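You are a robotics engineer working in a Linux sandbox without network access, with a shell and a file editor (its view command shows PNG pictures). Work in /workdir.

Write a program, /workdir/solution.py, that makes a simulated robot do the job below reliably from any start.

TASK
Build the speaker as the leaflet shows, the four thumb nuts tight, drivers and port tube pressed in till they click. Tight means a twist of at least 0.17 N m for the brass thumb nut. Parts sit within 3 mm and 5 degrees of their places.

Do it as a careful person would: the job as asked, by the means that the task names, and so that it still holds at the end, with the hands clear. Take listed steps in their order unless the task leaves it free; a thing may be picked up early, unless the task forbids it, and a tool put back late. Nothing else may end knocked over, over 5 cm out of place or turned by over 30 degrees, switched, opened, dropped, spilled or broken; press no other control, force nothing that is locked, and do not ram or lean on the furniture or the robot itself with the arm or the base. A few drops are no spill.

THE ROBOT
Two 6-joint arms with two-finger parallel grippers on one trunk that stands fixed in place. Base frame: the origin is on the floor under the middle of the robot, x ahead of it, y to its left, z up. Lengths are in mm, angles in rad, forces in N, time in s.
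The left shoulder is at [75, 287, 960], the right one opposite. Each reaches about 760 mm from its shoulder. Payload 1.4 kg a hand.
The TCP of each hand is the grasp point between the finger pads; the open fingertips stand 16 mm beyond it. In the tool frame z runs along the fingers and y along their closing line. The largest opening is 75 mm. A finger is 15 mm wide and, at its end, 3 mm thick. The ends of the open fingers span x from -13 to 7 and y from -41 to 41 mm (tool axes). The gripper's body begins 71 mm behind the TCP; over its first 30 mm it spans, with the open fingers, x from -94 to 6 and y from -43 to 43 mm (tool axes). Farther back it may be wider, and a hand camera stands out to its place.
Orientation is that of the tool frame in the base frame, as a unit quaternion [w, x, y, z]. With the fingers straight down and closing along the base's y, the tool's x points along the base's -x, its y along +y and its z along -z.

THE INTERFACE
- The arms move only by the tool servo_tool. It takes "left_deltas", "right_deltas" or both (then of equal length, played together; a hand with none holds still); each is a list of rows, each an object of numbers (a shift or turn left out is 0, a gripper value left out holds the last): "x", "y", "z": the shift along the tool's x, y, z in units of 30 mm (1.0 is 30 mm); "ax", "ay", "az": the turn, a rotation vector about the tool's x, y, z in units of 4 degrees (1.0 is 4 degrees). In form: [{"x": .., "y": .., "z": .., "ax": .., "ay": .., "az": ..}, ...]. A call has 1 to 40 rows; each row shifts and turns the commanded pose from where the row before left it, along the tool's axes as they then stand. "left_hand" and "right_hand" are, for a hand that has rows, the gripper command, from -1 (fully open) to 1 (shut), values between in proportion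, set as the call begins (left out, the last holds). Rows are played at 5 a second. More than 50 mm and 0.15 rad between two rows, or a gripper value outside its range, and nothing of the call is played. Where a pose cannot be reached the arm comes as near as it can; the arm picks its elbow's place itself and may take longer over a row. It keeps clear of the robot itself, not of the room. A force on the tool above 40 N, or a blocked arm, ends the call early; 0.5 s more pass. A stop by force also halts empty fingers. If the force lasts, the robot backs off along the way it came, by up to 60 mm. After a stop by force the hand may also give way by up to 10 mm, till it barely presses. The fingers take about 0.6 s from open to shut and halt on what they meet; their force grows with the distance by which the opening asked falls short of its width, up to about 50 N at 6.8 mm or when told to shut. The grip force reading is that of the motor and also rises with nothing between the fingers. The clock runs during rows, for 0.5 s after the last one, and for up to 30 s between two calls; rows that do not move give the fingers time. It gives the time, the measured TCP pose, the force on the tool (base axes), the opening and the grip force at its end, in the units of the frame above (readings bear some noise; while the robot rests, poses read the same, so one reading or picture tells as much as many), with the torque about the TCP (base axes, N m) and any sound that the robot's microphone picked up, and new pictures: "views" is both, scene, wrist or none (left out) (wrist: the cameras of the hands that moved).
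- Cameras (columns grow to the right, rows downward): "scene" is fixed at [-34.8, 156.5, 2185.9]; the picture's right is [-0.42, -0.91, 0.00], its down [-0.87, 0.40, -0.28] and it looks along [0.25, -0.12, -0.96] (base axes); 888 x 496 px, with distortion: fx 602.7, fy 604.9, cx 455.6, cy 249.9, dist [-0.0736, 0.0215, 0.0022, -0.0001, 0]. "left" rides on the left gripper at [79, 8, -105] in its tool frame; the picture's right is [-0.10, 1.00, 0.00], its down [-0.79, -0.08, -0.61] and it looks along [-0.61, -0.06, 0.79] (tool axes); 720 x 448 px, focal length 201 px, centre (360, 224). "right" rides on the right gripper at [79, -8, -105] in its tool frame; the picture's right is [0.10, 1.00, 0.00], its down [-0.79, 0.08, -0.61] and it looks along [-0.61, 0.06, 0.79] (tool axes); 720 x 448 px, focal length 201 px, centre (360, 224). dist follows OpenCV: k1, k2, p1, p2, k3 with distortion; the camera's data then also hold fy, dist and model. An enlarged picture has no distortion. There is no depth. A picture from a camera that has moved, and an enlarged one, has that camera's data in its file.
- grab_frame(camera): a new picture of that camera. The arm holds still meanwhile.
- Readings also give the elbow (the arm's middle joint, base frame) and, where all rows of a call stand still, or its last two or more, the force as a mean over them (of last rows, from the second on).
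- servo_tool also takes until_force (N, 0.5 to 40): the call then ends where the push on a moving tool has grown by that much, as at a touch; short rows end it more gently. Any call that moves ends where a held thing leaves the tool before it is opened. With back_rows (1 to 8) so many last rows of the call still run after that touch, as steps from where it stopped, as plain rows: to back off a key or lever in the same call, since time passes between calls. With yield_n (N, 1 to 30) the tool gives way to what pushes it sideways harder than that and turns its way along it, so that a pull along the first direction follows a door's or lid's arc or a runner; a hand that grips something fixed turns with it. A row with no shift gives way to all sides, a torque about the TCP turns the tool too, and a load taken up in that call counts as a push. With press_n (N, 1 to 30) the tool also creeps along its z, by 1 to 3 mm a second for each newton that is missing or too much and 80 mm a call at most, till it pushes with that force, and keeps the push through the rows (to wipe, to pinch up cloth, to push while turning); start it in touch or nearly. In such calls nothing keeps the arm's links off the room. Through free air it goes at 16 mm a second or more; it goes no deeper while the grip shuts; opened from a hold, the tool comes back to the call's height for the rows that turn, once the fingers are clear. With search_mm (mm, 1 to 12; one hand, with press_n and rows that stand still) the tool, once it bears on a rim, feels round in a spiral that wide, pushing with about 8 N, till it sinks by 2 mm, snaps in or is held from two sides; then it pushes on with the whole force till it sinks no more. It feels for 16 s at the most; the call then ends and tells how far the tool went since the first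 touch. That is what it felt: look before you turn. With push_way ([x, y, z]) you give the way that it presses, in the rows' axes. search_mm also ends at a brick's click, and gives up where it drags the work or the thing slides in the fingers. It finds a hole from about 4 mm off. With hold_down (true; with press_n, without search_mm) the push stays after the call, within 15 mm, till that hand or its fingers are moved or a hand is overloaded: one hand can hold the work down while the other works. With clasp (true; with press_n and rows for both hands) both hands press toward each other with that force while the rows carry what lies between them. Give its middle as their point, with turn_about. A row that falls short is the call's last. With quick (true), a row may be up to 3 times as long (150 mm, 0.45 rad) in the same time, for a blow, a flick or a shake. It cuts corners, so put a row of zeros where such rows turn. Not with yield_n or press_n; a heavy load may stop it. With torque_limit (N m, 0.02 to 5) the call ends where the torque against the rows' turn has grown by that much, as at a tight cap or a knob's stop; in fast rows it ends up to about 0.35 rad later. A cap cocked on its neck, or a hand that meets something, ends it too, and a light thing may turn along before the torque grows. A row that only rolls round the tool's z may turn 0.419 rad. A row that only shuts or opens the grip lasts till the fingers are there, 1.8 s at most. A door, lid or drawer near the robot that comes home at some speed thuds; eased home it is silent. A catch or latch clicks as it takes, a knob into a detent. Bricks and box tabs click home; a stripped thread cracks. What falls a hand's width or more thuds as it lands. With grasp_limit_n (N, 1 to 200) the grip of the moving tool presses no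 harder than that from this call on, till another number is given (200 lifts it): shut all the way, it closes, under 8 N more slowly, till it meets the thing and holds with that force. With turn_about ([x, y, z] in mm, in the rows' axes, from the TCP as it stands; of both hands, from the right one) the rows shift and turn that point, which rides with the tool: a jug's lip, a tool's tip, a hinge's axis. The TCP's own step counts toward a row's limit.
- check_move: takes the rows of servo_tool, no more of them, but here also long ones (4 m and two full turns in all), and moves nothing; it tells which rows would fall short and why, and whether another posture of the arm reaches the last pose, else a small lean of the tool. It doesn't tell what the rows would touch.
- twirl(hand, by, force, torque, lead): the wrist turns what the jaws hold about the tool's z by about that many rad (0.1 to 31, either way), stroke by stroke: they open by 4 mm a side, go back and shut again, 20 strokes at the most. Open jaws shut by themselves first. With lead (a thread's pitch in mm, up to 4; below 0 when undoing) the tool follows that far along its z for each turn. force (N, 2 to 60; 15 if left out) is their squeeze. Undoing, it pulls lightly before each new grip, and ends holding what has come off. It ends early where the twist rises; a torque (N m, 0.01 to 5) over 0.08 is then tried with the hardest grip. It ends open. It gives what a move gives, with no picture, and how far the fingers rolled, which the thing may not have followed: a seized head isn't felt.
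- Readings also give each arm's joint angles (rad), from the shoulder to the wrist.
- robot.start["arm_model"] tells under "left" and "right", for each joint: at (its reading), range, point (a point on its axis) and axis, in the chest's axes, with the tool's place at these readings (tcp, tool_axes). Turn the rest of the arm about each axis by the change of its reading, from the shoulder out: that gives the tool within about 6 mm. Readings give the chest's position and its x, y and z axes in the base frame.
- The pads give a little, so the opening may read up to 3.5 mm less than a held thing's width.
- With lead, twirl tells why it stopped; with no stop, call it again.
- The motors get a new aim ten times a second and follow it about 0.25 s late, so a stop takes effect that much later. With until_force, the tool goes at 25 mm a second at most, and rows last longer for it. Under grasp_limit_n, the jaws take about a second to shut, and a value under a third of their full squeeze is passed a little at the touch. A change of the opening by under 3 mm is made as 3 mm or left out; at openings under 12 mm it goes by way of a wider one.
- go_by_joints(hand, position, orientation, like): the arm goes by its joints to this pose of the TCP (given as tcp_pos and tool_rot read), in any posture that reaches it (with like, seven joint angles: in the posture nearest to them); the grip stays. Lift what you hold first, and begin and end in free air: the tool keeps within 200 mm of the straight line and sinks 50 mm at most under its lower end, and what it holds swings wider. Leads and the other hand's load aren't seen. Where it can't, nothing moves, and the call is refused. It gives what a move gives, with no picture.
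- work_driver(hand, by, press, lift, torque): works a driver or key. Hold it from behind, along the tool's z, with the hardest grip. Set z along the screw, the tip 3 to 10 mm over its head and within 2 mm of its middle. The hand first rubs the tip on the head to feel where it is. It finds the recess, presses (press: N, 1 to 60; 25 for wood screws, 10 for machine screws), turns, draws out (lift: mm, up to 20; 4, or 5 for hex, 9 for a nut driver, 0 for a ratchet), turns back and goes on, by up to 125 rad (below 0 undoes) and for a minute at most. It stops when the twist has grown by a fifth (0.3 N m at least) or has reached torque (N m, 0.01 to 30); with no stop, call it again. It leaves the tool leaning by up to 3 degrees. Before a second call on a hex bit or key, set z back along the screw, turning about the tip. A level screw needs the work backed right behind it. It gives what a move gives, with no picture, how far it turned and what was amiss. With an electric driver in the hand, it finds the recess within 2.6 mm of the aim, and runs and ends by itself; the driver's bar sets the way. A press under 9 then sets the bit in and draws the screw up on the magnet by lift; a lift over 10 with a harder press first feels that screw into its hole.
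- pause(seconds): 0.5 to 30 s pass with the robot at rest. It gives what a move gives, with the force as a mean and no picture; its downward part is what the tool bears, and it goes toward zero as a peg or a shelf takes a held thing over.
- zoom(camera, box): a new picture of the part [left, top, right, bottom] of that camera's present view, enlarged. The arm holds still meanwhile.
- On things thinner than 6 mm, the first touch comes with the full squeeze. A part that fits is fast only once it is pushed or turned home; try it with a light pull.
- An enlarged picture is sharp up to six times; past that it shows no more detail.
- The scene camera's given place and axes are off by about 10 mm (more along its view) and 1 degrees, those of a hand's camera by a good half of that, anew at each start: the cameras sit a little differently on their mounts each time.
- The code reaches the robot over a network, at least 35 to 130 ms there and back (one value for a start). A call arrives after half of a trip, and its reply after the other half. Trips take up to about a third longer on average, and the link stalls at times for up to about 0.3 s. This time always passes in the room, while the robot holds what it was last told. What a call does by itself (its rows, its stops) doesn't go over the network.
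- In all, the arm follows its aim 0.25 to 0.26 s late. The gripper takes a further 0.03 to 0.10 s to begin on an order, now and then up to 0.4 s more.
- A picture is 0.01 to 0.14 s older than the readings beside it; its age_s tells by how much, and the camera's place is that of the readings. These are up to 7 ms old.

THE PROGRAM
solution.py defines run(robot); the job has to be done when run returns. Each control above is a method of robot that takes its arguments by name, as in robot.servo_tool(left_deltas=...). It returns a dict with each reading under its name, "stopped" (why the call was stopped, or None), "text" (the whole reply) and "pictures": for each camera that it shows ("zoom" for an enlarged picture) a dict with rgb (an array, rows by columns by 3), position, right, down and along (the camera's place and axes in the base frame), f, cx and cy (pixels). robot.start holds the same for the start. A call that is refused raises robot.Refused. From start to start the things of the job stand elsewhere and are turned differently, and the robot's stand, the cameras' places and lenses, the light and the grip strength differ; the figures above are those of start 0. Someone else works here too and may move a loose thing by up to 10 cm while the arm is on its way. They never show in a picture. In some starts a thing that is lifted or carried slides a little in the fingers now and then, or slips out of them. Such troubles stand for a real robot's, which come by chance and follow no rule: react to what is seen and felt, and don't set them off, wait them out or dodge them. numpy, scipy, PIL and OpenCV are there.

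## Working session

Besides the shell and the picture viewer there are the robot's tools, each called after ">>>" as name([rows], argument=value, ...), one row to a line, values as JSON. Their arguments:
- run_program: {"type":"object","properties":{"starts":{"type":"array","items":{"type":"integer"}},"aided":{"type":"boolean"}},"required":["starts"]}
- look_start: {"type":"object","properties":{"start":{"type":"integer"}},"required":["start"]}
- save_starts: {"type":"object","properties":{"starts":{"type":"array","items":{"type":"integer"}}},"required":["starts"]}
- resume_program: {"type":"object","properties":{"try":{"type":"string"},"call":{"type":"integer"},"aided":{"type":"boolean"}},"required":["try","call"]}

Start 0 reads:
time_s: 0.0
left_tcp_pos: [259.9, 81.5, 1018.4]
left_tool_rot: [-0.001, 0.002, 1.0, -0.003]
left_force: [0.0, 0.3, -0.4]
left_wrist_torque: [0.0, 0.02, 0.02]
left_width: 74.9
left_grasp_force: 0.1
left_joint angles: [0.728, 0.223, 0.0, 1.424, 1.492, 1.564, 0.724]
left_elbow: [117.9, 247.9, 1216.9]
right_tcp_pos: [246.7, -475.4, 1006.8]
right_tool_rot: [0.0, 0.001, 1.0, -0.008]
right_force: [0.0, -0.3, 0.6]
right_wrist_torque: [-0.06, 0.01, -0.01]
right_width: 74.9
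right_grasp_force: 0.0
right_joint angles: [-0.644, 0.063, 0.0, 1.655, 1.415, 1.583, -0.642]
right_elbow: [89.1, -322.0, 1222.9]
chest position: [-0.1, 0.0, 960.0]
chest axes: [[1.0, 0.0004, 0.0], [-0.0004, 1.0, 0.0], [0.0, 0.0, 1.0]]
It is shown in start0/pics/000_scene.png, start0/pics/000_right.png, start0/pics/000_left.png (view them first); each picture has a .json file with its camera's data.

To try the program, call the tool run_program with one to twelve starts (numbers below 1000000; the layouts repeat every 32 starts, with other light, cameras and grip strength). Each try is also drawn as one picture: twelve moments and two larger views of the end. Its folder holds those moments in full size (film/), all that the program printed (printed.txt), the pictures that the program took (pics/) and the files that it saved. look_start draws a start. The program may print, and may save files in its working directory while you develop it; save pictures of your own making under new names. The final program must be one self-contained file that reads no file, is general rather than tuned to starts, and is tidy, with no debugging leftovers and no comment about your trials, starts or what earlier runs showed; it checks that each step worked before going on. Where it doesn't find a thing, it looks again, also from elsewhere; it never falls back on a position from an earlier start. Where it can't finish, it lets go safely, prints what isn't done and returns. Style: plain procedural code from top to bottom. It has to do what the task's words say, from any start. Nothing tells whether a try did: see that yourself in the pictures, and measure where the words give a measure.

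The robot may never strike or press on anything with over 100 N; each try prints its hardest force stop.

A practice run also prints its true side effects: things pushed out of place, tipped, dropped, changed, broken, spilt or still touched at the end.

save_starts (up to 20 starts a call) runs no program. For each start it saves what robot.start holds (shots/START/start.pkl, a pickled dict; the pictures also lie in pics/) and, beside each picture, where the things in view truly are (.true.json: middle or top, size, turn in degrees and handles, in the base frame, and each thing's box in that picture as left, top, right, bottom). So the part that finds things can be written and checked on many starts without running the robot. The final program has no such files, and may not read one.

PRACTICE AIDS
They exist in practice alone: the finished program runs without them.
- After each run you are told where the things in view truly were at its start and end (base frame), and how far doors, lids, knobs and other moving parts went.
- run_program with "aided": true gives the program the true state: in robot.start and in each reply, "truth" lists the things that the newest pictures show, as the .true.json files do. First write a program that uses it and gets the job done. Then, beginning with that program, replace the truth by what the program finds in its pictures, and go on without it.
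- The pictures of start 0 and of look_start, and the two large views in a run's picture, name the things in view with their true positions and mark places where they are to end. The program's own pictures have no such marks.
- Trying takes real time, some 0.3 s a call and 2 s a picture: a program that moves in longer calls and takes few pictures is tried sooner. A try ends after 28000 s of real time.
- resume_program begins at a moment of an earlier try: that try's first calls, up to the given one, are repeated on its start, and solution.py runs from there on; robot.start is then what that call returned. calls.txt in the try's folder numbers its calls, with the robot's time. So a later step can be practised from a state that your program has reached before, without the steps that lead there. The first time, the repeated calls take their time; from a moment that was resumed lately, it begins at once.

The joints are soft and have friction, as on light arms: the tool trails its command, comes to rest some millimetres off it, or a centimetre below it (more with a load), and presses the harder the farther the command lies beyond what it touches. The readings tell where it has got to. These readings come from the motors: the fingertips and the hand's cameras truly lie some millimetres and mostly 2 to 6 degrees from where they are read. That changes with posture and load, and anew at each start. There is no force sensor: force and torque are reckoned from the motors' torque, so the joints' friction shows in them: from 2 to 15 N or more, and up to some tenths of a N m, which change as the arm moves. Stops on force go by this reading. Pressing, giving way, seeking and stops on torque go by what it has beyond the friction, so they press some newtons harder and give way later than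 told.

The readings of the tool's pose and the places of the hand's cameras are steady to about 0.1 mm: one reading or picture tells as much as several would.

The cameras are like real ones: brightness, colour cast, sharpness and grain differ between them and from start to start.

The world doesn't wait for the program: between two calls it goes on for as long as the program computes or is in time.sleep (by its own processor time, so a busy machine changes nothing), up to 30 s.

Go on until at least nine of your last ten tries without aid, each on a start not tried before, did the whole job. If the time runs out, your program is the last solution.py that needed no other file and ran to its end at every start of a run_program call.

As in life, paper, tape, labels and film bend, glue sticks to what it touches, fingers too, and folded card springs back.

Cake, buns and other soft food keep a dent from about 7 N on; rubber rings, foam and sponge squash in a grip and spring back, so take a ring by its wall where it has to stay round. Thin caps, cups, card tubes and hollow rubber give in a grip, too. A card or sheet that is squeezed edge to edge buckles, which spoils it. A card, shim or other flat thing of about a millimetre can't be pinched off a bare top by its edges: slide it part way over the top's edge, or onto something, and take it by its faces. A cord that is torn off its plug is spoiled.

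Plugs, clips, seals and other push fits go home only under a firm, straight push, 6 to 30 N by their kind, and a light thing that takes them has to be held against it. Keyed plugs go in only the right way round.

```bash
cd /workdir; ls -laR . | head -50; nproc; free -g; python3 -c "import cv2, scipy, numpy; print(cv2.__version__, scipy.__version__, numpy.__version__)"; cat start0/pics/*.json
```

```text
.:
total 16
drwxr-xr-x  4 agent agent 4096 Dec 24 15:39 .
drwxr-xr-x 22 root  root  4096 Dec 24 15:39 ..
drwxr-xr-x  2 agent agent 4096 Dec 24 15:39 pics
drwxr-xr-x  3 agent agent 4096 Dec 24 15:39 start0

./pics:
total 8
drwxr-xr-x 2 agent agent 4096 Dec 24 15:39 .
drwxr-xr-x 4 agent agent 4096 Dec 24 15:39 ..

./start0:
total 12
drwxr-xr-x 3 agent agent 4096 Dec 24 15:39 .
drwxr-xr-x 4 agent agent 4096 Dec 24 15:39 ..
drwxr-xr-x 2 agent agent 4096 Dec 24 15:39 pics

./start0/pics:
total 1480
drwxr-xr-x 2 agent agent   4096 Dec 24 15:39 .
drwxr-xr-x 3 agent agent   4096 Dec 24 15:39 ..
-rw-r--r-- 1 agent agent    196 Jan  1  1970 000_left.json
-rw-r--r-- 1 agent agent 449139 Jan  1  1970 000_left.png
-rw-r--r-- 1 agent agent    197 Jan  1  1970 000_right.json
-rw-r--r-- 1 agent agent 396477 Jan  1  1970 000_right.png
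-rw-r--r-- 1 agent agent    275 Jan  1  1970 000_scene.json
-rw-r--r-- 1 agent agent 645496 Jan  1  1970 000_scene.png
2
               total        used        free      shared  buff/cache   available
Mem:               3           0           3           0           0           3
Swap:              0           0           0
4.12.0 1.16.1 2.3.5
{"position": [180.3, 89.2, 1122.7], "right": [0.1006, 0.9949, -0.0061], "down": [0.7886, -0.076, 0.6103], "along": [0.6068, -0.0662, -0.7922], "f": 200.9, "cx": 360.0, "cy": 224.0, "age_s": 0.054}{"position": [167.6, -481.5, 1111.6], "right": [-0.0962, 0.9953, -0.0145], "down": [0.7872, 0.085, 0.6109], "along": [0.6092, 0.0474, -0.7916], "f": 200.9, "cx": 360.0, "cy": 224.0, "age_s": 0.048}{"position": [-34.8, 156.5, 2185.9], "right": [-0.4165, -0.9091, 0.0], "down": [-0.8735, 0.4002, -0.2772], "along": [0.252, -0.1154, -0.9608], "f": 602.7, "cx": 455.6, "cy": 249.9, "fy": 604.9, "dist": [-0.0736, 0.0215, 0.0022, -0.0001, 0], "model": "radial", "age_s": 0.096}
```

View /workdir/start0/pics/000_scene.png

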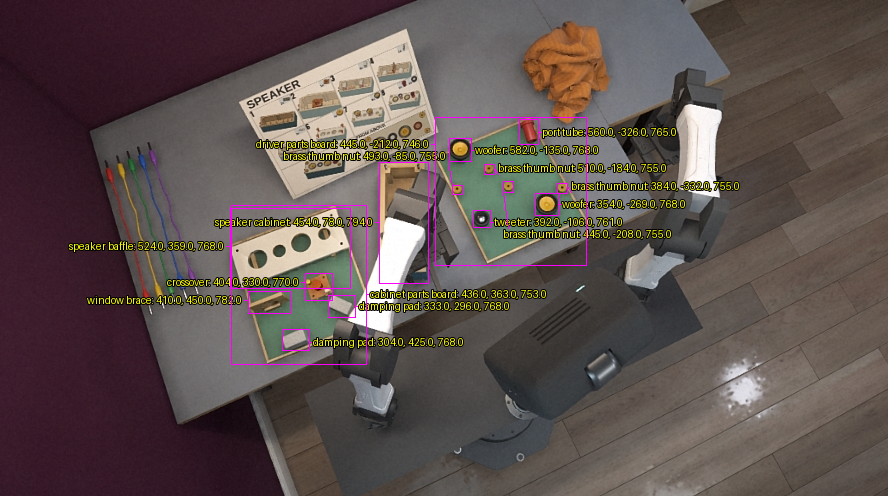

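View /workdir/start0/pics/000_right.png

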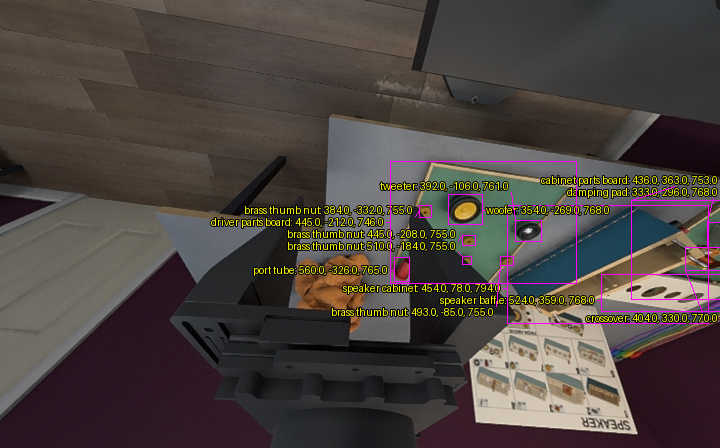

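View /workdir/start0/pics/000_left.png

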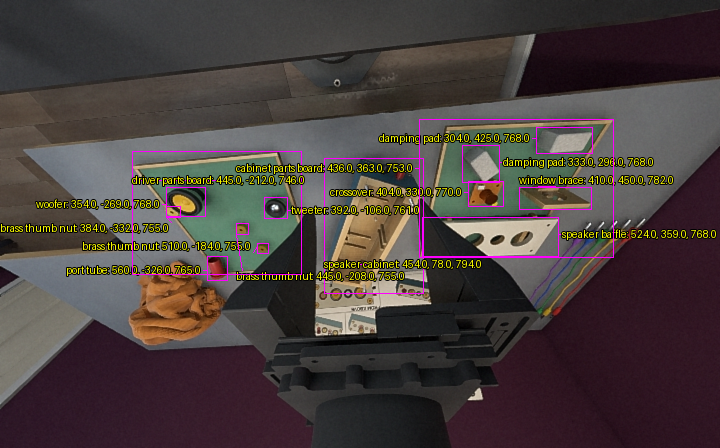

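>>> save_starts(starts=[0,1,2,3,4,5,6,7,8,9,10,11,12,13,14,15])

```text
shots/0: start.pkl, pics/000_scene.true.json, pics/000_right.true.json, pics/000_left.true.json
shots/1: start.pkl, pics/000_scene.true.json, pics/000_right.true.json, pics/000_left.true.json
shots/2: start.pkl, pics/000_scene.true.json, pics/000_right.true.json, pics/000_left.true.json
shots/3: start.pkl, pics/000_scene.true.json, pics/000_right.true.json, pics/000_left.true.json
shots/4: start.pkl, pics/000_scene.true.json, pics/000_right.true.json, pics/000_left.true.json
shots/5: start.pkl, pics/000_scene.true.json, pics/000_right.true.json, pics/000_left.true.json
shots/6: start.pkl, pics/000_scene.true.json, pics/000_right.true.json, pics/000_left.true.json
shots/7: start.pkl, pics/000_scene.true.json, pics/000_right.true.json, pics/000_left.true.json
shots/8: start.pkl, pics/000_scene.true.json, pics/000_right.true.json, pics/000_left.true.json
shots/9: start.pkl, pics/000_scene.true.json, pics/000_right.true.json, pics/000_left.true.json
shots/10: start.pkl, pics/000_scene.true.json, pics/000_right.true.json, pics/000_left.true.json
shots/11: start.pkl, pics/000_scene.true.json, pics/000_right.true.json, pics/000_left.true.json
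shots/12: start.pkl, pics/000_scene.true.json, pics/000_right.true.json, pics/000_left.true.json
shots/13: start.pkl, pics/000_scene.true.json, pics/000_right.true.json, pics/000_left.true.json
shots/14: start.pkl, pics/000_scene.true.json, pics/000_right.true.json, pics/000_left.true.json
shots/15: start.pkl, pics/000_scene.true.json, pics/000_right.true.json, pics/000_left.true.json
```

>>> look_start(start=1)

```text
time_s: 0.0
left_tcp_pos: [307.5, 376.2, 983.9]
left_tool_rot: [-0.004, -0.001, 1.0, 0.006]
left_force: [0.4, 0.0, 0.3]
left_wrist_torque: [0.02, 0.01, 0.0]
left_width: 74.9
left_grasp_force: 0.1
left_joint angles: [-0.248, 0.115, 0.0, 1.689, 1.34, 1.583, -0.246]
left_elbow: [109.0, 312.0, 1222.0]
right_tcp_pos: [257.7, -299.3, 985.6]
right_tool_rot: [-0.001, -0.001, 1.0, -0.003]
right_force: [0.0, -0.3, -1.1]
right_wrist_torque: [0.02, 0.03, -0.01]
right_width: 74.9
right_grasp_force: 0.0
right_joint angles: [0.007, -0.115, 0.0, 1.911, 1.346, 1.576, 0.005]
right_elbow: [49.9, -300.0, 1221.9]
chest position: [0.0, 0.1, 960.0]
chest axes: [[1.0, 0.0004, 0.0], [-0.0004, 1.0, 0.0], [0.0, 0.0, 1.0]]
pictures: runs/002_start1/pics/000_scene.png, runs/002_start1/pics/000_right.png, runs/002_start1/pics/000_left.png
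```

```bash
cd /workdir; ls -R shots/0 runs; python3 -m json.tool shots/0/pics/000_scene.true.json | tr -d ' \n' | sed 's/},{/},\n{/g'; python3 -c "
import pickle
d=pickle.load(open('shots/0/start.pkl','rb'))
for k,v in d.items():
    if k=='pictures':
        for c,p in v.items(): print(c,{a:(b if a!='rgb' else b.shape) for a,b in p.items()})
    else: print(k,repr(v))
"
```

```text
runs:
002_start1

runs/002_start1:
pics

runs/002_start1/pics:
000_left.json
000_left.png
000_right.json
000_right.png
000_scene.json
000_scene.png

shots/0:
pics
start.pkl

shots/0/pics:
000_left.json
000_left.png
000_left.true.json
000_right.json
000_right.png
000_right.true.json
000_scene.json
000_scene.png
000_scene.true.json
{"time_s":0.0,"things":[{"name":"speakercabinet","centre":[454.0,78.0,794.0],"size":[296.0,110.0,109.0],"yaw":-23.0,"tilt":0,"foot_top_z":[740.0,849.0],"box":[379,162,428,283]},
{"name":"crossover","centre":[404.0,330.0,770.0],"size":[54.0,52.0,28.0],"yaw":-93.0,"tilt":0,"foot_top_z":[756.0,784.0],"box":[305,273,332,300]},
{"name":"windowbrace","centre":[410.0,450.0,782.0],"size":[84.0,9.0,68.0],"yaw":-93.0,"tilt":0,"foot_top_z":[748.0,816.0],"box":[248,291,290,313]},
{"name":"dampingpad","centre":[304.0,425.0,768.0],"size":[30.0,54.0,40.0],"yaw":-1.0,"tilt":0,"foot_top_z":[748.0,788.0],"box":[282,329,309,350]},
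{"name":"dampingpad","centre":[333.0,296.0,768.0],"size":[30.0,54.0,40.0],"yaw":-48.0,"tilt":0,"foot_top_z":[748.0,788.0],"box":[328,295,355,317]},
{"name":"speakerbaffle","centre":[524.0,359.0,768.0],"size":[280.0,110.0,12.0],"yaw":-93.0,"tilt":0,"foot_top_z":[762.0,774.0],"box":[230,208,350,288]},
{"name":"woofer","centre":[582.0,-135.0,768.0],"size":[58.0,58.0,41.0],"yaw":2.0,"tilt":0,"foot_top_z":[748.0,789.0],"box":[449,138,471,161]},
{"name":"woofer","centre":[354.0,-269.0,768.0],"size":[58.0,58.0,41.0],"yaw":-169.0,"tilt":0,"foot_top_z":[748.0,789.0],"box":[535,193,558,215]},
{"name":"tweeter","centre":[392.0,-106.0,761.0],"size":[42.0,42.0,27.0],"yaw":-171.0,"tilt":0,"foot_top_z":[748.0,775.0],"box":[473,210,490,227]},
{"name":"porttube","centre":[560.0,-326.0,765.0],"size":[38.0,38.0,54.0],"yaw":170.0,"tilt":84,"foot_top_z":[743.0,787.0],"box":[519,119,538,144]},
{"name":"brassthumbnut","centre":[493.0,-85.0,755.0],"size":[24.0,24.0,15.0],"yaw":40.0,"tilt":0,"foot_top_z":[748.0,763.0],"box":[452,185,462,194]},
{"name":"brassthumbnut","centre":[510.0,-184.0,755.0],"size":[24.0,24.0,15.0],"yaw":102.0,"tilt":0,"foot_top_z":[748.0,763.0],"box":[484,164,494,174]},
{"name":"brassthumbnut","centre":[384.0,-332.0,755.0],"size":[24.0,24.0,15.0],"yaw":-133.0,"tilt":0,"foot_top_z":[748.0,763.0],"box":[557,183,567,193]},
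{"name":"brassthumbnut","centre":[445.0,-208.0,755.0],"size":[24.0,24.0,15.0],"yaw":-19.0,"tilt":0,"foot_top_z":[748.0,763.0],"box":[503,181,513,192]},
{"name":"driverpartsboard","centre":[445.0,-212.0,746.0],"size":[280.0,320.0,12.0],"yaw":-90.0,"tilt":0,"foot_top_z":[740.0,752.0],"box":[435,117,586,265]},
{"name":"cabinetpartsboard","centre":[436.0,363.0,753.0],"size":[280.0,320.0,26.0],"yaw":-93.0,"tilt":0,"foot_top_z":[740.0,766.0],"box":[231,205,366,364]}]}stopped None
text 'time_s: 0.0\nleft_tcp_pos: [259.9, 81.5, 1018.4]\nleft_tool_rot: [-0.001, 0.002, 1.0, -0.003]\nleft_force: [0.0, 0.3, -0.4]\nleft_wrist_torque: [0.0, 0.02, 0.02]\nleft_width: 74.9\nleft_grasp_force: 0.1\nleft_joint angles: [0.728, 0.223, 0.0, 1.424, 1.492, 1.564, 0.724]\nleft_elbow: [117.9, 247.9, 1216.9]\nright_tcp_pos: [246.7, -475.4, 1006.8]\nright_tool_rot: [0.0, 0.001, 1.0, -0.008]\nright_force: [0.0, -0.3, 0.6]\nright_wrist_torque: [-0.06, 0.01, -0.01]\nright_width: 74.9\nright_grasp_force: 0.0\nright_joint angles: [-0.644, 0.063, 0.0, 1.655, 1.415, 1.583, -0.642]\nright_elbow: [89.1, -322.0, 1222.9]\nchest position: [-0.1, 0.0, 960.0]\nchest axes: [[1.0, 0.0004, 0.0], [-0.0004, 1.0, 0.0], [0.0, 0.0, 1.0]]'
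time_s 0.0
left_tcp_pos [259.9, 81.5, 1018.4]
left_tool_rot [-0.001, 0.002, 1.0, -0.003]
left_force [0.0, 0.3, -0.4]
left_wrist_torque [0.0, 0.02, 0.02]
left_width 74.9
left_grasp_force 0.1
left_joint angles [0.728, 0.223, 0.0, 1.424, 1.492, 1.564, 0.724]
left_elbow [117.9, 247.9, 1216.9]
right_tcp_pos [246.7, -475.4, 1006.8]
right_tool_rot [0.0, 0.001, 1.0, -0.008]
right_force [0.0, -0.3, 0.6]
right_wrist_torque [-0.06, 0.01, -0.01]
right_width 74.9
right_grasp_force 0.0
right_joint angles [-0.644, 0.063, 0.0, 1.655, 1.415, 1.583, -0.642]
right_elbow [89.1, -322.0, 1222.9]
chest position [-0.1, 0.0, 960.0]
chest axes [[1.0, 0.0004, 0.0], [-0.0004, 1.0, 0.0], [0.0, 0.0, 1.0]]
scene {'position': array([ -34.8,  156.5, 2185.9]), 'right': array([-0.4165, -0.9091,  0.    ]), 'down': array([-0.8735,  0.4002, -0.2772]), 'along': array([ 0.252 , -0.1154, -0.9608]), 'f': 602.7, 'cx': 455.6, 'cy': 249.9, 'fy': 604.9, 'dist': array([-0.0736,  0.0215,  0.0022, -0.0001,  0.    ]), 'model': 'radial', 'age_s': 0.096, 'rgb': (496, 888, 3)}
right {'position': array([ 167.6, -481.5, 1111.6]), 'right': array([-0.0962,  0.9953, -0.0145]), 'down': array([0.7872, 0.085 , 0.6109]), 'along': array([ 0.6092,  0.0474, -0.7916]), 'f': 200.9, 'cx': 360.0, 'cy': 224.0, 'age_s': 0.048, 'rgb': (448, 720, 3)}
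left {'position': array([ 180.3,   89.2, 1122.7]), 'right': array([ 0.1006,  0.9949, -0.0061]), 'down': array([ 0.7886, -0.076 ,  0.6103]), 'along': array([ 0.6068, -0.0662, -0.7922]), 'f': 200.9, 'cx': 360.0, 'cy': 224.0, 'age_s': 0.054, 'rgb': (448, 720, 3)}
arm_model {'left': {'at': [0.72833, 0.2227, 0.0, 1.42489, 1.49138, 1.56434, 0.72466], 'range': [[-2.58309, 3.01942], [-1.53589, 2.05949], [0.0, 0.0], [0.03491, 3.05433], [-1.53589, 1.53589], [0.03491, 3.10669], [-2.05949, 2.05949]], 'point': [[60.0, 300.0, -40.9], [74.9, 286.7, 0.0], [74.9, 286.7, 0.0], [118.4, 247.9, 257.5], [304.2, 82.2, 298.5], [333.8, 55.8, 224.6], [304.3, 81.9, 189.2]], 'axis': [[0.0, 0.0, -1.0], [0.6656, 0.7463, 0.0], [0.0, 0.0, 0.0], [0.6656, 0.7463, 0.0], [0.6656, 0.7463, 0.0], [0.7463, -0.6656, 0.0026], [0.0023, 0.0065, 1.0]], 'slides': [False, False, False, False, False, False, False], 'tcp': [260.0, 81.2, 58.3], 'tool_axes': [[-1.0, 0.0036, 0.0023], [0.0036, 1.0, -0.0065], [-0.0023, -0.0065, -1.0]]}, 'right': {'at': [-0.64368, 0.06231, 0.0, 1.6544, 1.41511, 1.58249, -0.64176], 'range': [[-2.58309, 3.01942], [-1.53589, 2.05949], [0.0, 0.0], [0.03491, 3.05433], [-1.53589, 1.53589], [0.03491, 3.10669], [-2.05949, 2.05949]], 'point': [[60.0, -300.0, -40.9], [76.0, -312.0, 0.0], [76.0, -312.0, 0.0], [89.2, -321.8, 263.5], [290.0, -472.5, 287.2], [322.2, -496.7, 213.6], [290.6, -473.5, 177.9]], 'axis': [[0.0, 0.0, 1.0], [0.6001, 0.7999, 0.0], [0.0, 0.0, 0.0], [0.6001, 0.7999, 0.0], [0.6001, 0.7999, 0.0], [-0.7999, 0.6001, -0.0097], [0.0008, -0.0151, -0.9999]], 'slides': [False, False, False, False, False, False, False], 'tcp': [246.7, -475.4, 46.9], 'tool_axes': [[-1.0, 0.002, -0.0008], [0.002, 0.9999, -0.0151], [0.0008, -0.0151, -0.9999]]}}
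```

View /workdir/runs/002_start1/pics/000_scene.png

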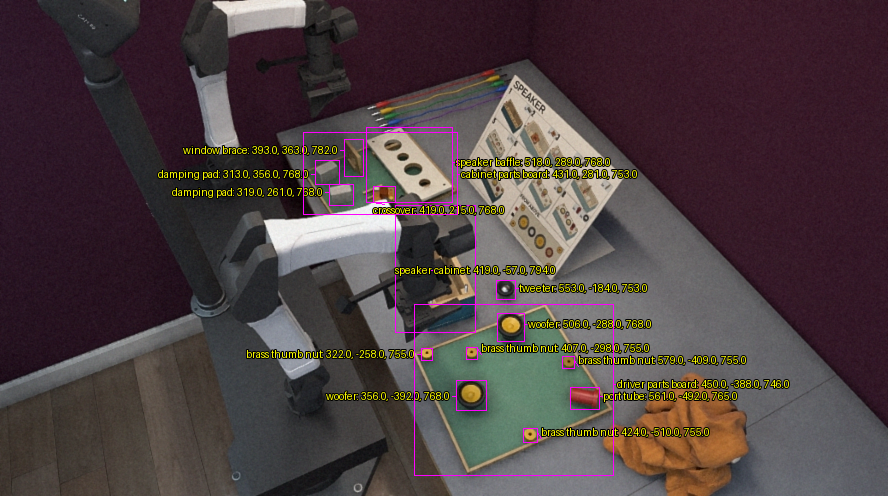

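>>> save_starts(starts=[16,17,18,19,20,21,22,23,24,25,26,27,28,29,30,31])

```text
shots/16: start.pkl, pics/000_scene.true.json, pics/000_right.true.json, pics/000_left.true.json
shots/17: start.pkl, pics/000_scene.true.json, pics/000_right.true.json, pics/000_left.true.json
shots/18: start.pkl, pics/000_scene.true.json, pics/000_right.true.json, pics/000_left.true.json
shots/19: start.pkl, pics/000_scene.true.json, pics/000_right.true.json, pics/000_left.true.json
shots/20: start.pkl, pics/000_scene.true.json, pics/000_right.true.json, pics/000_left.true.json
shots/21: start.pkl, pics/000_scene.true.json, pics/000_right.true.json, pics/000_left.true.json
shots/22: start.pkl, pics/000_scene.true.json, pics/000_right.true.json, pics/000_left.true.json
shots/23: start.pkl, pics/000_scene.true.json, pics/000_right.true.json, pics/000_left.true.json
shots/24: start.pkl, pics/000_scene.true.json, pics/000_right.true.json, pics/000_left.true.json
shots/25: start.pkl, pics/000_scene.true.json, pics/000_right.true.json, pics/000_left.true.json
shots/26: start.pkl, pics/000_scene.true.json, pics/000_right.true.json, pics/000_left.true.json
shots/27: start.pkl, pics/000_scene.true.json, pics/000_right.true.json, pics/000_left.true.json
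shots/28: start.pkl, pics/000_scene.true.json, pics/000_right.true.json, pics/000_left.true.json
shots/29: start.pkl, pics/000_scene.true.json, pics/000_right.true.json, pics/000_left.true.json
shots/30: start.pkl, pics/000_scene.true.json, pics/000_right.true.json, pics/000_left.true.json
shots/31: start.pkl, pics/000_scene.true.json, pics/000_right.true.json, pics/000_left.true.json
```

```bash
cd /workdir; mkdir -p dev; cat > dev/sheet.py <<'E'
import pickle,cv2,numpy as np,sys,json
for k in range(0,32,8):
    ims=[]
    for s in range(k,k+8):
        d=pickle.load(open(f'shots/{s}/start.pkl','rb'))
        im=d['pictures']['scene']['rgb'][:,:,::-1].copy()
        cv2.putText(im,str(s),(10,30),0,1,(0,255,255),2)
        ims.append(cv2.resize(im,(888,496)))
    cv2.imwrite(f'dev/sheet{k}.png',np.vstack([np.hstack(ims[i:i+2]) for i in range(0,8,2)]))
E
python3 dev/sheet.py; python3 - <<'E'
import json,pickle
for s in range(32):
    T={}
    d=pickle.load(open(f'/workdir/shots/{s}/start.pkl','rb'))
    seen=[]
    for c in ['scene','left','right']:
        for t in json.load(open(f'/workdir/shots/{s}/pics/000_{c}.true.json'))['things']:
            key=(t['name'],tuple(t['centre']))
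            if key not in T: T[key]=t
    print(s,'cam',d['pictures']['scene']['position'],d['pictures']['scene']['f'],d['pictures']['scene']['rgb'].shape, d['pictures']['left']['f'],d['chest position'])
    print('   ',' | '.join(f"{k[0].split()[-1][:4] if 'parts' not in k[0] else k[0][:3]+'B'} {int(t['centre'][0])},{int(t['centre'][1])},{int(t['centre'][2])} y{int(t['yaw'])}"+(f" t{t['tilt']}" if t['tilt'] else '') for k,t in T.items()))
E
```

```text
0 cam [ -34.8  156.5 2185.9] 602.7 (496, 888, 3) 200.9 [-0.1, 0.0, 960.0]
    cabi 454,78,794 y-23 | cros 404,330,770 y-93 | brac 410,450,782 y-93 | pad 304,425,768 y-1 | pad 333,296,768 y-48 | baff 524,359,768 y-93 | woof 582,-135,768 y2 | woof 354,-269,768 y-169 | twee 392,-106,761 y-171 | tube 560,-326,765 y170 t84 | nut 493,-85,755 y40 | nut 510,-184,755 y102 | nut 384,-332,755 y-133 | nut 445,-208,755 y-19 | driB 445,-212,746 y-90 | cabB 436,363,753 y-93
1 cam [  63.6 -907.5 1922. ] 633.7 (496, 888, 3) 200.9 [0.0, 0.1, 960.0]
    cabi 419,-57,794 y-95 | cros 419,215,768 y160 t10 | brac 393,363,782 y-85 | pad 313,356,768 y-77 | pad 319,261,768 y80 | baff 518,289,768 y-85 | woof 506,-288,768 y44 | woof 356,-392,768 y99 | twee 553,-184,753 y91 | tube 561,-492,765 y138 t84 | nut 322,-258,755 y3 | nut 407,-298,755 y-144 | nut 424,-510,755 y-87 | nut 579,-409,755 y133 | cabB 431,281,753 y-85 | driB 450,-388,746 y-93
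2 cam [ 164.3 -185.6 1860.9] 547.0 (496, 888, 3) 200.9 [0.1, 0.0, 959.9]
    cabi 430,79,794 y173 | cros 399,278,765 y77 t5 | brac 416,478,782 y-93 | pad 328,494,768 y135 | pad 324,376,768 y171 | baff 530,388,768 y-93 | woof 521,-181,768 y-175 | woof 320,-379,768 y-130 | twee 472,-67,753 y-76 | tube 521,-327,765 y30 t84 | nut 376,-181,755 y179 | nut 437,-177,755 y-31 | nut 369,-304,755 y-99 | nut 561,-272,755 y135 | driB 444,-285,746 y-95 | cabB 442,392,753 y-93
3 cam [ 181.1   37.  1855.5] 597.8 (496, 888, 3) 200.9 [0.1, 0.1, 959.9]
    cabi 411,36,794 y30 | cros 431,254,762 y18 | brac 415,429,782 y-90 | pad 336,420,768 y112 | pad 349,327,768 y-27 | baff 533,344,768 y-90 | woof 312,-216,768 y1 | woof 316,-394,768 y1 | twee 543,-280,761 y-161 | tube 461,-339,765 y-42 t84 | nut 473,-199,755 y163 | nut 424,-144,747 y-53 | nut 360,-321,755 y179 | nut 610,-331,750 y-149 t30 | cabB 445,344,753 y-90 | driB 440,-324,746 y-92
4 cam [  55.7   37.1 1844.8] 586.2 (496, 888, 3) 200.9 [-0.0, -0.0, 959.9]
    cabi 375,25,794 y177 | cros 338,306,770 y-91 | brac 339,426,782 y-91 | pad 257,382,768 y-49 | pad 264,265,768 y164 | baff 456,340,768 y-91 | woof 523,-246,768 y-45 | woof 371,-343,768 y145 | twee 393,-202,761 y170 | tube 475,-360,765 y-180 t84 | nut 269,-127,747 y-96 | nut 331,-222,755 y37 | nut 286,-435,755 y60 | nut 385,-420,755 y102 | cabB 368,341,753 y-91 | driB 404,-316,746 y-90
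5 cam [ 115.7 -374.9 1818.6] 482.8 (496, 888, 3) 200.9 [-0.0, 0.1, 960.0]
    cabi 321,-102,794 y96 | cros 352,207,767 y-92 t11 | brac 373,296,782 y-89 | pad 293,270,768 y1 | pad 283,188,768 y174 | baff 492,214,768 y-89 | woof 578,-365,760 y60 | woof 353,-510,768 y-126 | twee 359,-378,761 y87 | tube 471,-530,767 y-67 t89 | nut 271,-312,755 y33 | nut 324,-322,755 y-72 | nut 249,-356,755 y98 | nut 214,-537,751 y-90 t90 | driB 395,-412,746 y-90 | cabB 404,212,753 y-89
6 cam [  35.7  398.7 2156.9] 539.5 (496, 888, 3) 200.9 [0.0, -0.0, 960.2]
    cabi 492,19,794 y-91 | cros 420,221,764 y-88 t4 | brac 402,412,782 y-90 | pad 322,361,768 y-44 | pad 328,297,768 y-90 | baff 521,328,768 y-90 | woof 629,-257,760 y-117 | woof 428,-316,768 y98 | twee 380,-229,761 y-46 | tube 574,-438,767 y-96 t89 | nut 602,-159,751 y-83 t90 | nut 348,-118,747 y-32 | nut 302,-325,755 y150 | nut 498,-314,755 y118 | driB 447,-329,746 y-86 | cabB 433,327,753 y-90
7 cam [  33.2 -192.  1831. ] 633.7 (496, 888, 3) 200.9 [-0.0, -0.2, 959.9]
    cabi 508,-43,794 y-92 | cros 423,239,770 y3 | brac 406,361,782 y-91 | pad 326,337,768 y-1 | pad 324,217,768 y-1 | baff 523,275,768 y-91 | woof 559,-290,768 y147 | woof 474,-394,768 y-26 | twee 440,-262,761 y-176 | tube 567,-462,765 y-161 t84 | nut 414,-180,747 y-150 | nut 326,-200,747 y-141 | nut 378,-420,755 y2 | nut 354,-478,755 y-137 | cabB 435,276,753 y-91 | plug 552,464,747 y-90 t90
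8 cam [ 135.2 -115.3 1894.2] 503.3 (496, 888, 3) 200.9 [-0.1, -0.0, 960.1]
    cabi 493,88,794 y-173 | cros 431,221,761 y14 t14 | brac 448,471,782 y-86 | pad 368,488,768 y-114 | pad 362,349,768 y96 | baff 572,395,768 y-86 | woof 585,-146,768 y38 | woof 510,-253,768 y30 | twee 390,-69,753 y-114 | tube 484,-355,765 y-119 t84 | nut 527,-71,747 y173 | nut 481,-170,755 y56 | nut 652,-296,755 y51 | nut 591,-251,755 y175 | cabB 484,389,753 y-86 | driB 506,-262,746 y-90
9 cam [ 141.3  132.4 1813.3] 547.0 (496, 888, 3) 200.9 [-0.1, -0.2, 960.0]
    cabi 454,-93,794 y-92 | cros 416,167,767 y-144 t8 | brac 417,322,782 y-93 | pad 344,323,768 y100 | pad 330,181,768 y-3 | baff 530,231,768 y-93 | woof 425,-302,768 y-74 | woof 426,-528,768 y134 | twee 584,-210,753 y-178 | tube 491,-404,765 y-90 t84 | nut 281,-218,747 y-44 | nut 626,-367,747 y73 | nut 529,-445,755 y-158 | nut 568,-389,755 y166 | driB 445,-412,746 y-90 | cabB 443,235,753 y-93
10 cam [ 104.3   61.8 1813.4] 460.2 (496, 888, 3) 200.9 [0.1, -0.1, 959.9]
    cabi 385,-101,794 y13 | cros 347,180,768 y49 t10 | brac 353,275,782 y-89 | pad 262,209,768 y84 | pad 264,86,768 y91 | baff 473,192,768 y-89 | woof 508,-352,768 y10 | woof 410,-504,768 y152 | twee 290,-317,761 y-132 | tube 287,-395,765 y-150 t84 | nut 547,-233,747 y-151 | nut 338,-233,747 y132 | nut 287,-535,755 y-17 | nut 407,-412,755 y166 | driB 395,-412,746 y-90 | cabB 385,190,753 y-89
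11 cam [ 284.9 -172.6 1825.5] 485.2 (496, 888, 3) 200.9 [-0.1, -0.0, 959.9]
    cabi 507,21,794 y160 | cros 518,280,770 y157 | brac 511,409,782 y-91 | pad 434,371,768 y-15 | pad 428,296,768 y-144 | baff 627,321,768 y-91 | woof 635,-182,768 y-90 | woof 578,-363,768 y76 | twee 478,-152,761 y172 | tube 430,-344,765 y49 t84 | nut 473,-221,755 y-38 | nut 415,-209,755 y155 | nut 376,-410,747 y77 | nut 655,-371,755 y-55 | driB 545,-262,746 y-90 | cabB 539,323,753 y-91
12 cam [ -80.2 -655.6 1962.1] 633.7 (496, 888, 3) 200.9 [0.0, -0.0, 960.0]
    cabi 453,32,794 y-7 | cros 381,251,762 y-179 | brac 387,416,782 y-89 | pad 306,344,768 y-96 | pad 299,261,768 y-44 | baff 506,332,768 y-89 | woof 568,-282,768 y28 | woof 493,-379,768 y-177 | twee 373,-131,753 y-153 | tube 457,-441,765 y53 t84 | nut 443,-244,755 y160 | nut 287,-344,755 y-178 | nut 455,-305,755 y59 | driB 433,-321,746 y-88 | cabB 418,331,753 y-89
13 cam [ -90.2  486.6 1661.1] 435.4 (496, 888, 3) 200.9 [0.1, -0.1, 960.1]
    cabi 510,67,794 y-81 | cros 352,218,761 y-14 t13 | brac 415,467,782 y-90 | pad 320,476,768 y86 | pad 346,343,768 y-171 | baff 533,382,768 y-90 | woof 568,-214,768 y163 | woof 386,-362,768 y157 | twee 369,-215,761 y-67 | tube 553,-306,765 y-119 t84 | nut 504,-141,755 y157 | nut 371,-52,747 y-111 | nut 379,-290,755 y-129 | nut 305,-383,755 y-174 | cabB 445,382,753 y-90 | driB 430,-262,746 y-91
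14 cam [-358.6 -968.2 1283.2] 633.7 (496, 888, 3) 200.9 [-0.1, 0.0, 959.9]
    cabi 407,132,794 y153 | cros 357,395,770 y-94 | brac 365,514,782 y-94 | pad 282,475,768 y65 | pad 278,342,768 y158 | baff 477,421,768 y-94 | woof 302,-166,768 y-174 | woof 514,-217,768 y-18 | twee 441,-118,761 y130 | tube 527,-292,765 y-74 t84 | nut 324,-96,755 y-95 | nut 332,-52,747 y-141 | nut 496,-362,750 y115 t27 | nut 456,-302,755 y-62 | cabB 389,428,753 y-94 | driB 395,-212,746 y-90
15 cam [ 275.5 -240.4 1806.8] 503.1 (496, 888, 3) 200.9 [0.0, -0.0, 960.0]
    cabi 581,53,794 y-89 | cros 476,262,765 y-141 t4 | brac 453,460,782 y-86 | pad 365,445,768 y124 | pad 389,374,768 y-106 | baff 577,384,768 y-86 | woof 585,-155,768 y-27 | woof 502,-363,768 y-22 | twee 499,-161,761 y128 | tube 604,-304,765 y144 t84 | nut 415,-224,755 y103 | nut 398,-62,747 y36 | nut 314,-290,751 y-88 t90 | nut 325,-242,750 y-16 t29 | driB 495,-262,746 y-90 | cabB 490,377,753 y-86
16 cam [  89.4  219.4 1807. ] 505.1 (496, 888, 3) 200.9 [0.0, 0.1, 960.0]
    cabi 426,-41,794 y22 | cros 412,207,767 y56 t8 | brac 393,366,782 y-88 | pad 314,338,768 y2 | pad 329,191,768 y141 | baff 514,285,768 y-88 | woof 454,-305,768 y-110 | woof 427,-427,768 y179 | twee 332,-277,761 y-86 | tube 552,-374,765 y-46 t84 | nut 559,-203,747 y-107 | nut 452,-213,747 y-95 | nut 484,-475,755 y34 | nut 421,-369,755 y72 | driB 442,-372,746 y-91 | cabB 426,282,753 y-88
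17 cam [ 198.8   28.1 1870.3] 522.8 (496, 888, 3) 200.9 [0.1, 0.0, 960.0]
    cabi 379,-23,794 y-79 | cros 402,231,768 y-119 t9 | brac 401,381,782 y-90 | pad 320,309,768 y-102 | pad 320,236,768 y0 | baff 518,295,768 y-90 | woof 554,-257,768 y34 | woof 505,-367,768 y-102 | twee 456,-297,761 y-86 | tube 358,-393,765 y-8 t84 | nut 533,-150,747 y40 | nut 367,-278,755 y-13 | nut 300,-290,755 y170 | nut 574,-443,755 y83 | cabB 430,295,753 y-90 | plug 552,464,747 y-90 t90
18 cam [  -3.2   23.3 1852.4] 633.7 (496, 888, 3) 200.9 [0.1, 0.1, 960.1]
    cabi 389,115,794 y9 | cros 365,265,765 y-31 t5 | brac 364,472,782 y-89 | pad 278,418,768 y-91 | pad 288,325,768 y1 | baff 484,389,768 y-89 | woof 410,-145,768 y-120 | woof 364,-375,768 y-87 | twee 531,-103,753 y-14 | tube 528,-369,764 y10 t84 | nut 343,-191,755 y-110 | nut 262,-102,747 y-53 | nut 329,-308,755 y105 | nut 289,-379,755 y-22 | cabB 396,387,753 y-89 | driB 395,-262,746 y-90
19 cam [ 190.4  -48.1 1883.3] 593.9 (496, 888, 3) 200.9 [-0.0, -0.0, 960.0]
    cabi 479,52,794 y164 | cros 405,228,763 y48 t14 | brac 465,467,782 y-90 | pad 381,467,768 y96 | pad 397,393,768 y-172 | baff 583,382,768 y-90 | woof 624,-101,760 y176 | woof 535,-348,768 y67 | twee 670,-192,753 y30 | tube 476,-237,765 y167 t84 | nut 573,-226,755 y124 | nut 469,-181,755 y66 | nut 639,-361,755 y-172 | nut 456,-313,755 y-115 | cabB 495,382,753 y-90 | driB 495,-262,746 y-90
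20 cam [-238.7  535.9 1968.2] 633.7 (496, 888, 3) 200.9 [-0.0, 0.1, 960.3]
    cabi 378,-33,794 y-14 | cros 333,260,767 y76 t9 | brac 346,417,782 y-92 | pad 276,350,768 y-169 | pad 261,275,768 y-2 | baff 461,327,768 y-92 | woof 513,-231,768 y-23 | woof 350,-374,768 y14 | twee 423,-230,761 y179 | tube 475,-331,765 y73 t84 | nut 273,-269,755 y-104 | nut 319,-208,755 y5 | nut 317,-455,755 y-74 | nut 489,-401,755 y-65 | driB 382,-333,746 y-89 | cabB 373,331,753 y-92
21 cam [  20.5 -940.6 1207.7] 595.4 (496, 888, 3) 200.9 [-0.1, 0.1, 959.9]
    cabi 370,-79,794 y-178 | cros 355,94,767 y-108 t9 | brac 356,248,782 y-92 | pad 275,226,768 y-2 | pad 278,92,768 y149 | baff 471,158,768 y-92 | woof 522,-359,768 y44 | woof 325,-494,768 y160 | twee 512,-216,753 y-57 | tube 377,-400,765 y-14 t84 | nut 300,-286,755 y7 | nut 364,-220,747 y44 | nut 518,-465,755 y-95 | nut 248,-297,755 y-41 | driB 395,-412,746 y-90 | cabB 383,162,753 y-92
22 cam [ 154.6 -109.3 1898.9] 524.6 (496, 888, 3) 200.9 [-0.2, 0.0, 960.1]
    cabi 425,101,794 y-5 | cros 381,337,767 y-177 t10 | brac 419,487,782 y-97 | pad 342,514,768 y-31 | pad 330,403,768 y84 | baff 526,389,768 y-97 | woof 560,-152,768 y60 | woof 442,-275,768 y-89 | twee 335,-17,753 y-10 | tube 550,-244,765 y164 t84 | nut 417,-121,755 y-156 | nut 454,-179,755 y-55 | nut 536,-334,755 y-174 | nut 304,-283,755 y21 | cabB 439,399,753 y-97 | driB 441,-215,746 y-89
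23 cam [  89.7  119.6 2200.3] 633.7 (496, 888, 3) 200.9 [-0.1, -0.0, 960.0]
    cabi 470,-86,794 y-93 | cros 404,159,768 y-59 t9 | brac 407,310,782 y-89 | pad 326,266,768 y84 | pad 330,164,768 y1 | baff 527,227,768 y-89 | woof 337,-202,760 y39 | woof 445,-522,768 y-9 | twee 435,-296,761 y-130 | tube 569,-520,765 y-78 t84 | nut 628,-332,747 y40 | nut 507,-313,755 y-31 | nut 273,-427,750 y22 t27 | nut 417,-398,755 y-172 | driB 443,-412,746 y-90 | cabB 439,226,753 y-89
24 cam [ -23.6 -756.8 1957.2] 632.9 (496, 888, 3) 200.9 [0.0, 0.0, 960.1]
    cabi 538,-33,794 y-174 | cros 526,158,766 y-2 t9 | brac 515,317,782 y-90 | pad 444,337,768 y-127 | pad 445,204,768 y-39 | baff 633,232,768 y-90 | woof 581,-198,760 y107 | woof 653,-492,768 y127 | twee 451,-245,753 y88 | tube 560,-425,765 y-11 t84 | nut 511,-256,747 y-176 | nut 534,-357,755 y62 | nut 486,-538,755 y-168 | nut 610,-409,755 y-123 | cabB 545,232,753 y-90 | driB 552,-434,746 y-91
25 cam [ 137.7 -404.  2106.7] 592.9 (496, 888, 3) 200.9 [-0.1, 0.1, 959.9]
    cabi 492,-15,794 y-96 | cros 515,215,766 y121 t7 | brac 515,383,782 y-91 | pad 427,396,768 y104 | pad 448,243,768 y-1 | baff 632,296,768 y-91 | woof 635,-282,768 y-90 | woof 572,-420,768 y-177 | twee 483,-307,761 y176 | tube 508,-415,765 y10 t84 | nut 719,-288,747 y17 | nut 709,-175,747 y24 | nut 404,-324,755 y-1 | nut 414,-398,755 y-64 | driB 545,-362,746 y-90 | cabB 544,297,753 y-91
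26 cam [ 144.6  210.6 1815.3] 521.3 (496, 888, 3) 200.9 [-0.1, -0.1, 960.1]
    cabi 454,-67,794 y163 | cros 423,126,764 y111 t3 | brac 414,312,782 y-89 | pad 334,286,768 y1 | pad 328,138,768 y-151 | baff 533,228,768 y-89 | woof 577,-339,768 y-49 | woof 329,-436,768 y-12 | twee 554,-226,753 y144 | tube 307,-518,767 y149 t89 | nut 392,-250,747 y-61 | nut 310,-372,755 y67 | nut 275,-291,750 y-24 t28 | nut 428,-437,755 y-22 | cabB 445,227,753 y-89 | driB 445,-412,746 y-90
27 cam [ 138.7 -350.6 1837. ] 578.7 (496, 888, 3) 200.9 [-0.1, 0.1, 959.9]
    cabi 419,-48,794 y-169 | cros 409,115,765 y-144 t5 | brac 426,321,782 y-91 | pad 328,314,768 y-167 | pad 342,178,768 y-1 | baff 542,233,768 y-91 | woof 562,-304,768 y118 | woof 308,-463,768 y-43 | twee 382,-298,761 y9 | tube 564,-513,765 y-106 t84 | nut 468,-300,755 y9 | nut 373,-374,755 y-169 | nut 615,-442,747 y90 | nut 368,-538,755 y-145 | driB 441,-411,746 y-88 | cabB 454,235,753 y-91
28 cam [  72.9 -136.3 1835.1] 633.7 (496, 888, 3) 200.9 [-0.0, 0.1, 960.0]
    cabi 432,127,794 y-2 | cros 390,287,762 y129 | brac 414,462,782 y-93 | pad 335,374,768 y-109 | pad 318,305,768 y-177 | baff 527,371,768 y-93 | woof 558,-182,768 y165 | woof 342,-373,768 y174 | twee 480,-176,761 y49 | tube 512,-281,765 y-106 t84 | nut 310,-186,755 y-61 | nut 340,-227,755 y-90 | nut 275,-275,750 y-146 t30 | nut 425,-242,755 y-1 | driB 445,-262,746 y-90 | cabB 439,376,753 y-93
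29 cam [  49.  -494.9 1659.7] 534.4 (496, 888, 3) 200.9 [-0.1, 0.0, 960.0]
    cabi 470,117,794 y86 | cros 357,308,766 y92 | brac 357,529,782 y-91 | pad 271,538,768 y135 | pad 273,339,768 y0 | baff 474,443,768 y-91 | woof 338,-18,760 y136 | woof 414,-314,768 y-74 | twee 359,-157,761 y136 | tube 506,-180,765 y151 t84 | nut 480,-51,751 y178 t90 | nut 419,-128,755 y-122 | nut 252,-188,755 y152 | nut 330,-319,755 y-79 | cabB 386,444,753 y-91 | driB 395,-212,746 y-90
30 cam [-193.9 -627.5 1943.8] 633.7 (496, 888, 3) 200.9 [0.0, -0.1, 960.0]
    cabi 439,10,794 y-99 | cros 365,297,770 y-90 | brac 365,417,782 y-90 | pad 293,373,768 y160 | pad 298,214,768 y92 | baff 483,332,768 y-90 | woof 301,-131,760 y159 | woof 419,-428,768 y90 | twee 291,-214,761 y-89 | tube 420,-310,765 y-129 t84 | nut 509,-261,755 y167 | nut 436,-198,755 y-177 | nut 490,-306,755 y39 | nut 340,-337,755 y-138 | driB 395,-312,746 y-90 | cabB 395,332,753 y-90
31 cam [ 260.  -137.1 1845.2] 535.4 (496, 888, 3) 200.9 [0.0, -0.0, 960.1]
    cabi 420,68,794 y-42 | cros 411,263,764 y130 t4 | brac 410,456,782 y-89 | pad 337,388,768 y97 | pad 319,307,768 y100 | baff 530,374,768 y-89 | woof 515,-198,768 y-88 | woof 447,-376,768 y-51 | twee 386,-173,761 y167 | tube 527,-356,765 y145 t84 | nut 627,-227,747 y-114 | nut 576,-114,747 y-110 | nut 408,-277,755 y57 | nut 525,-253,755 y172 | driB 428,-281,746 y-88 | cabB 442,372,753 y-89
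```

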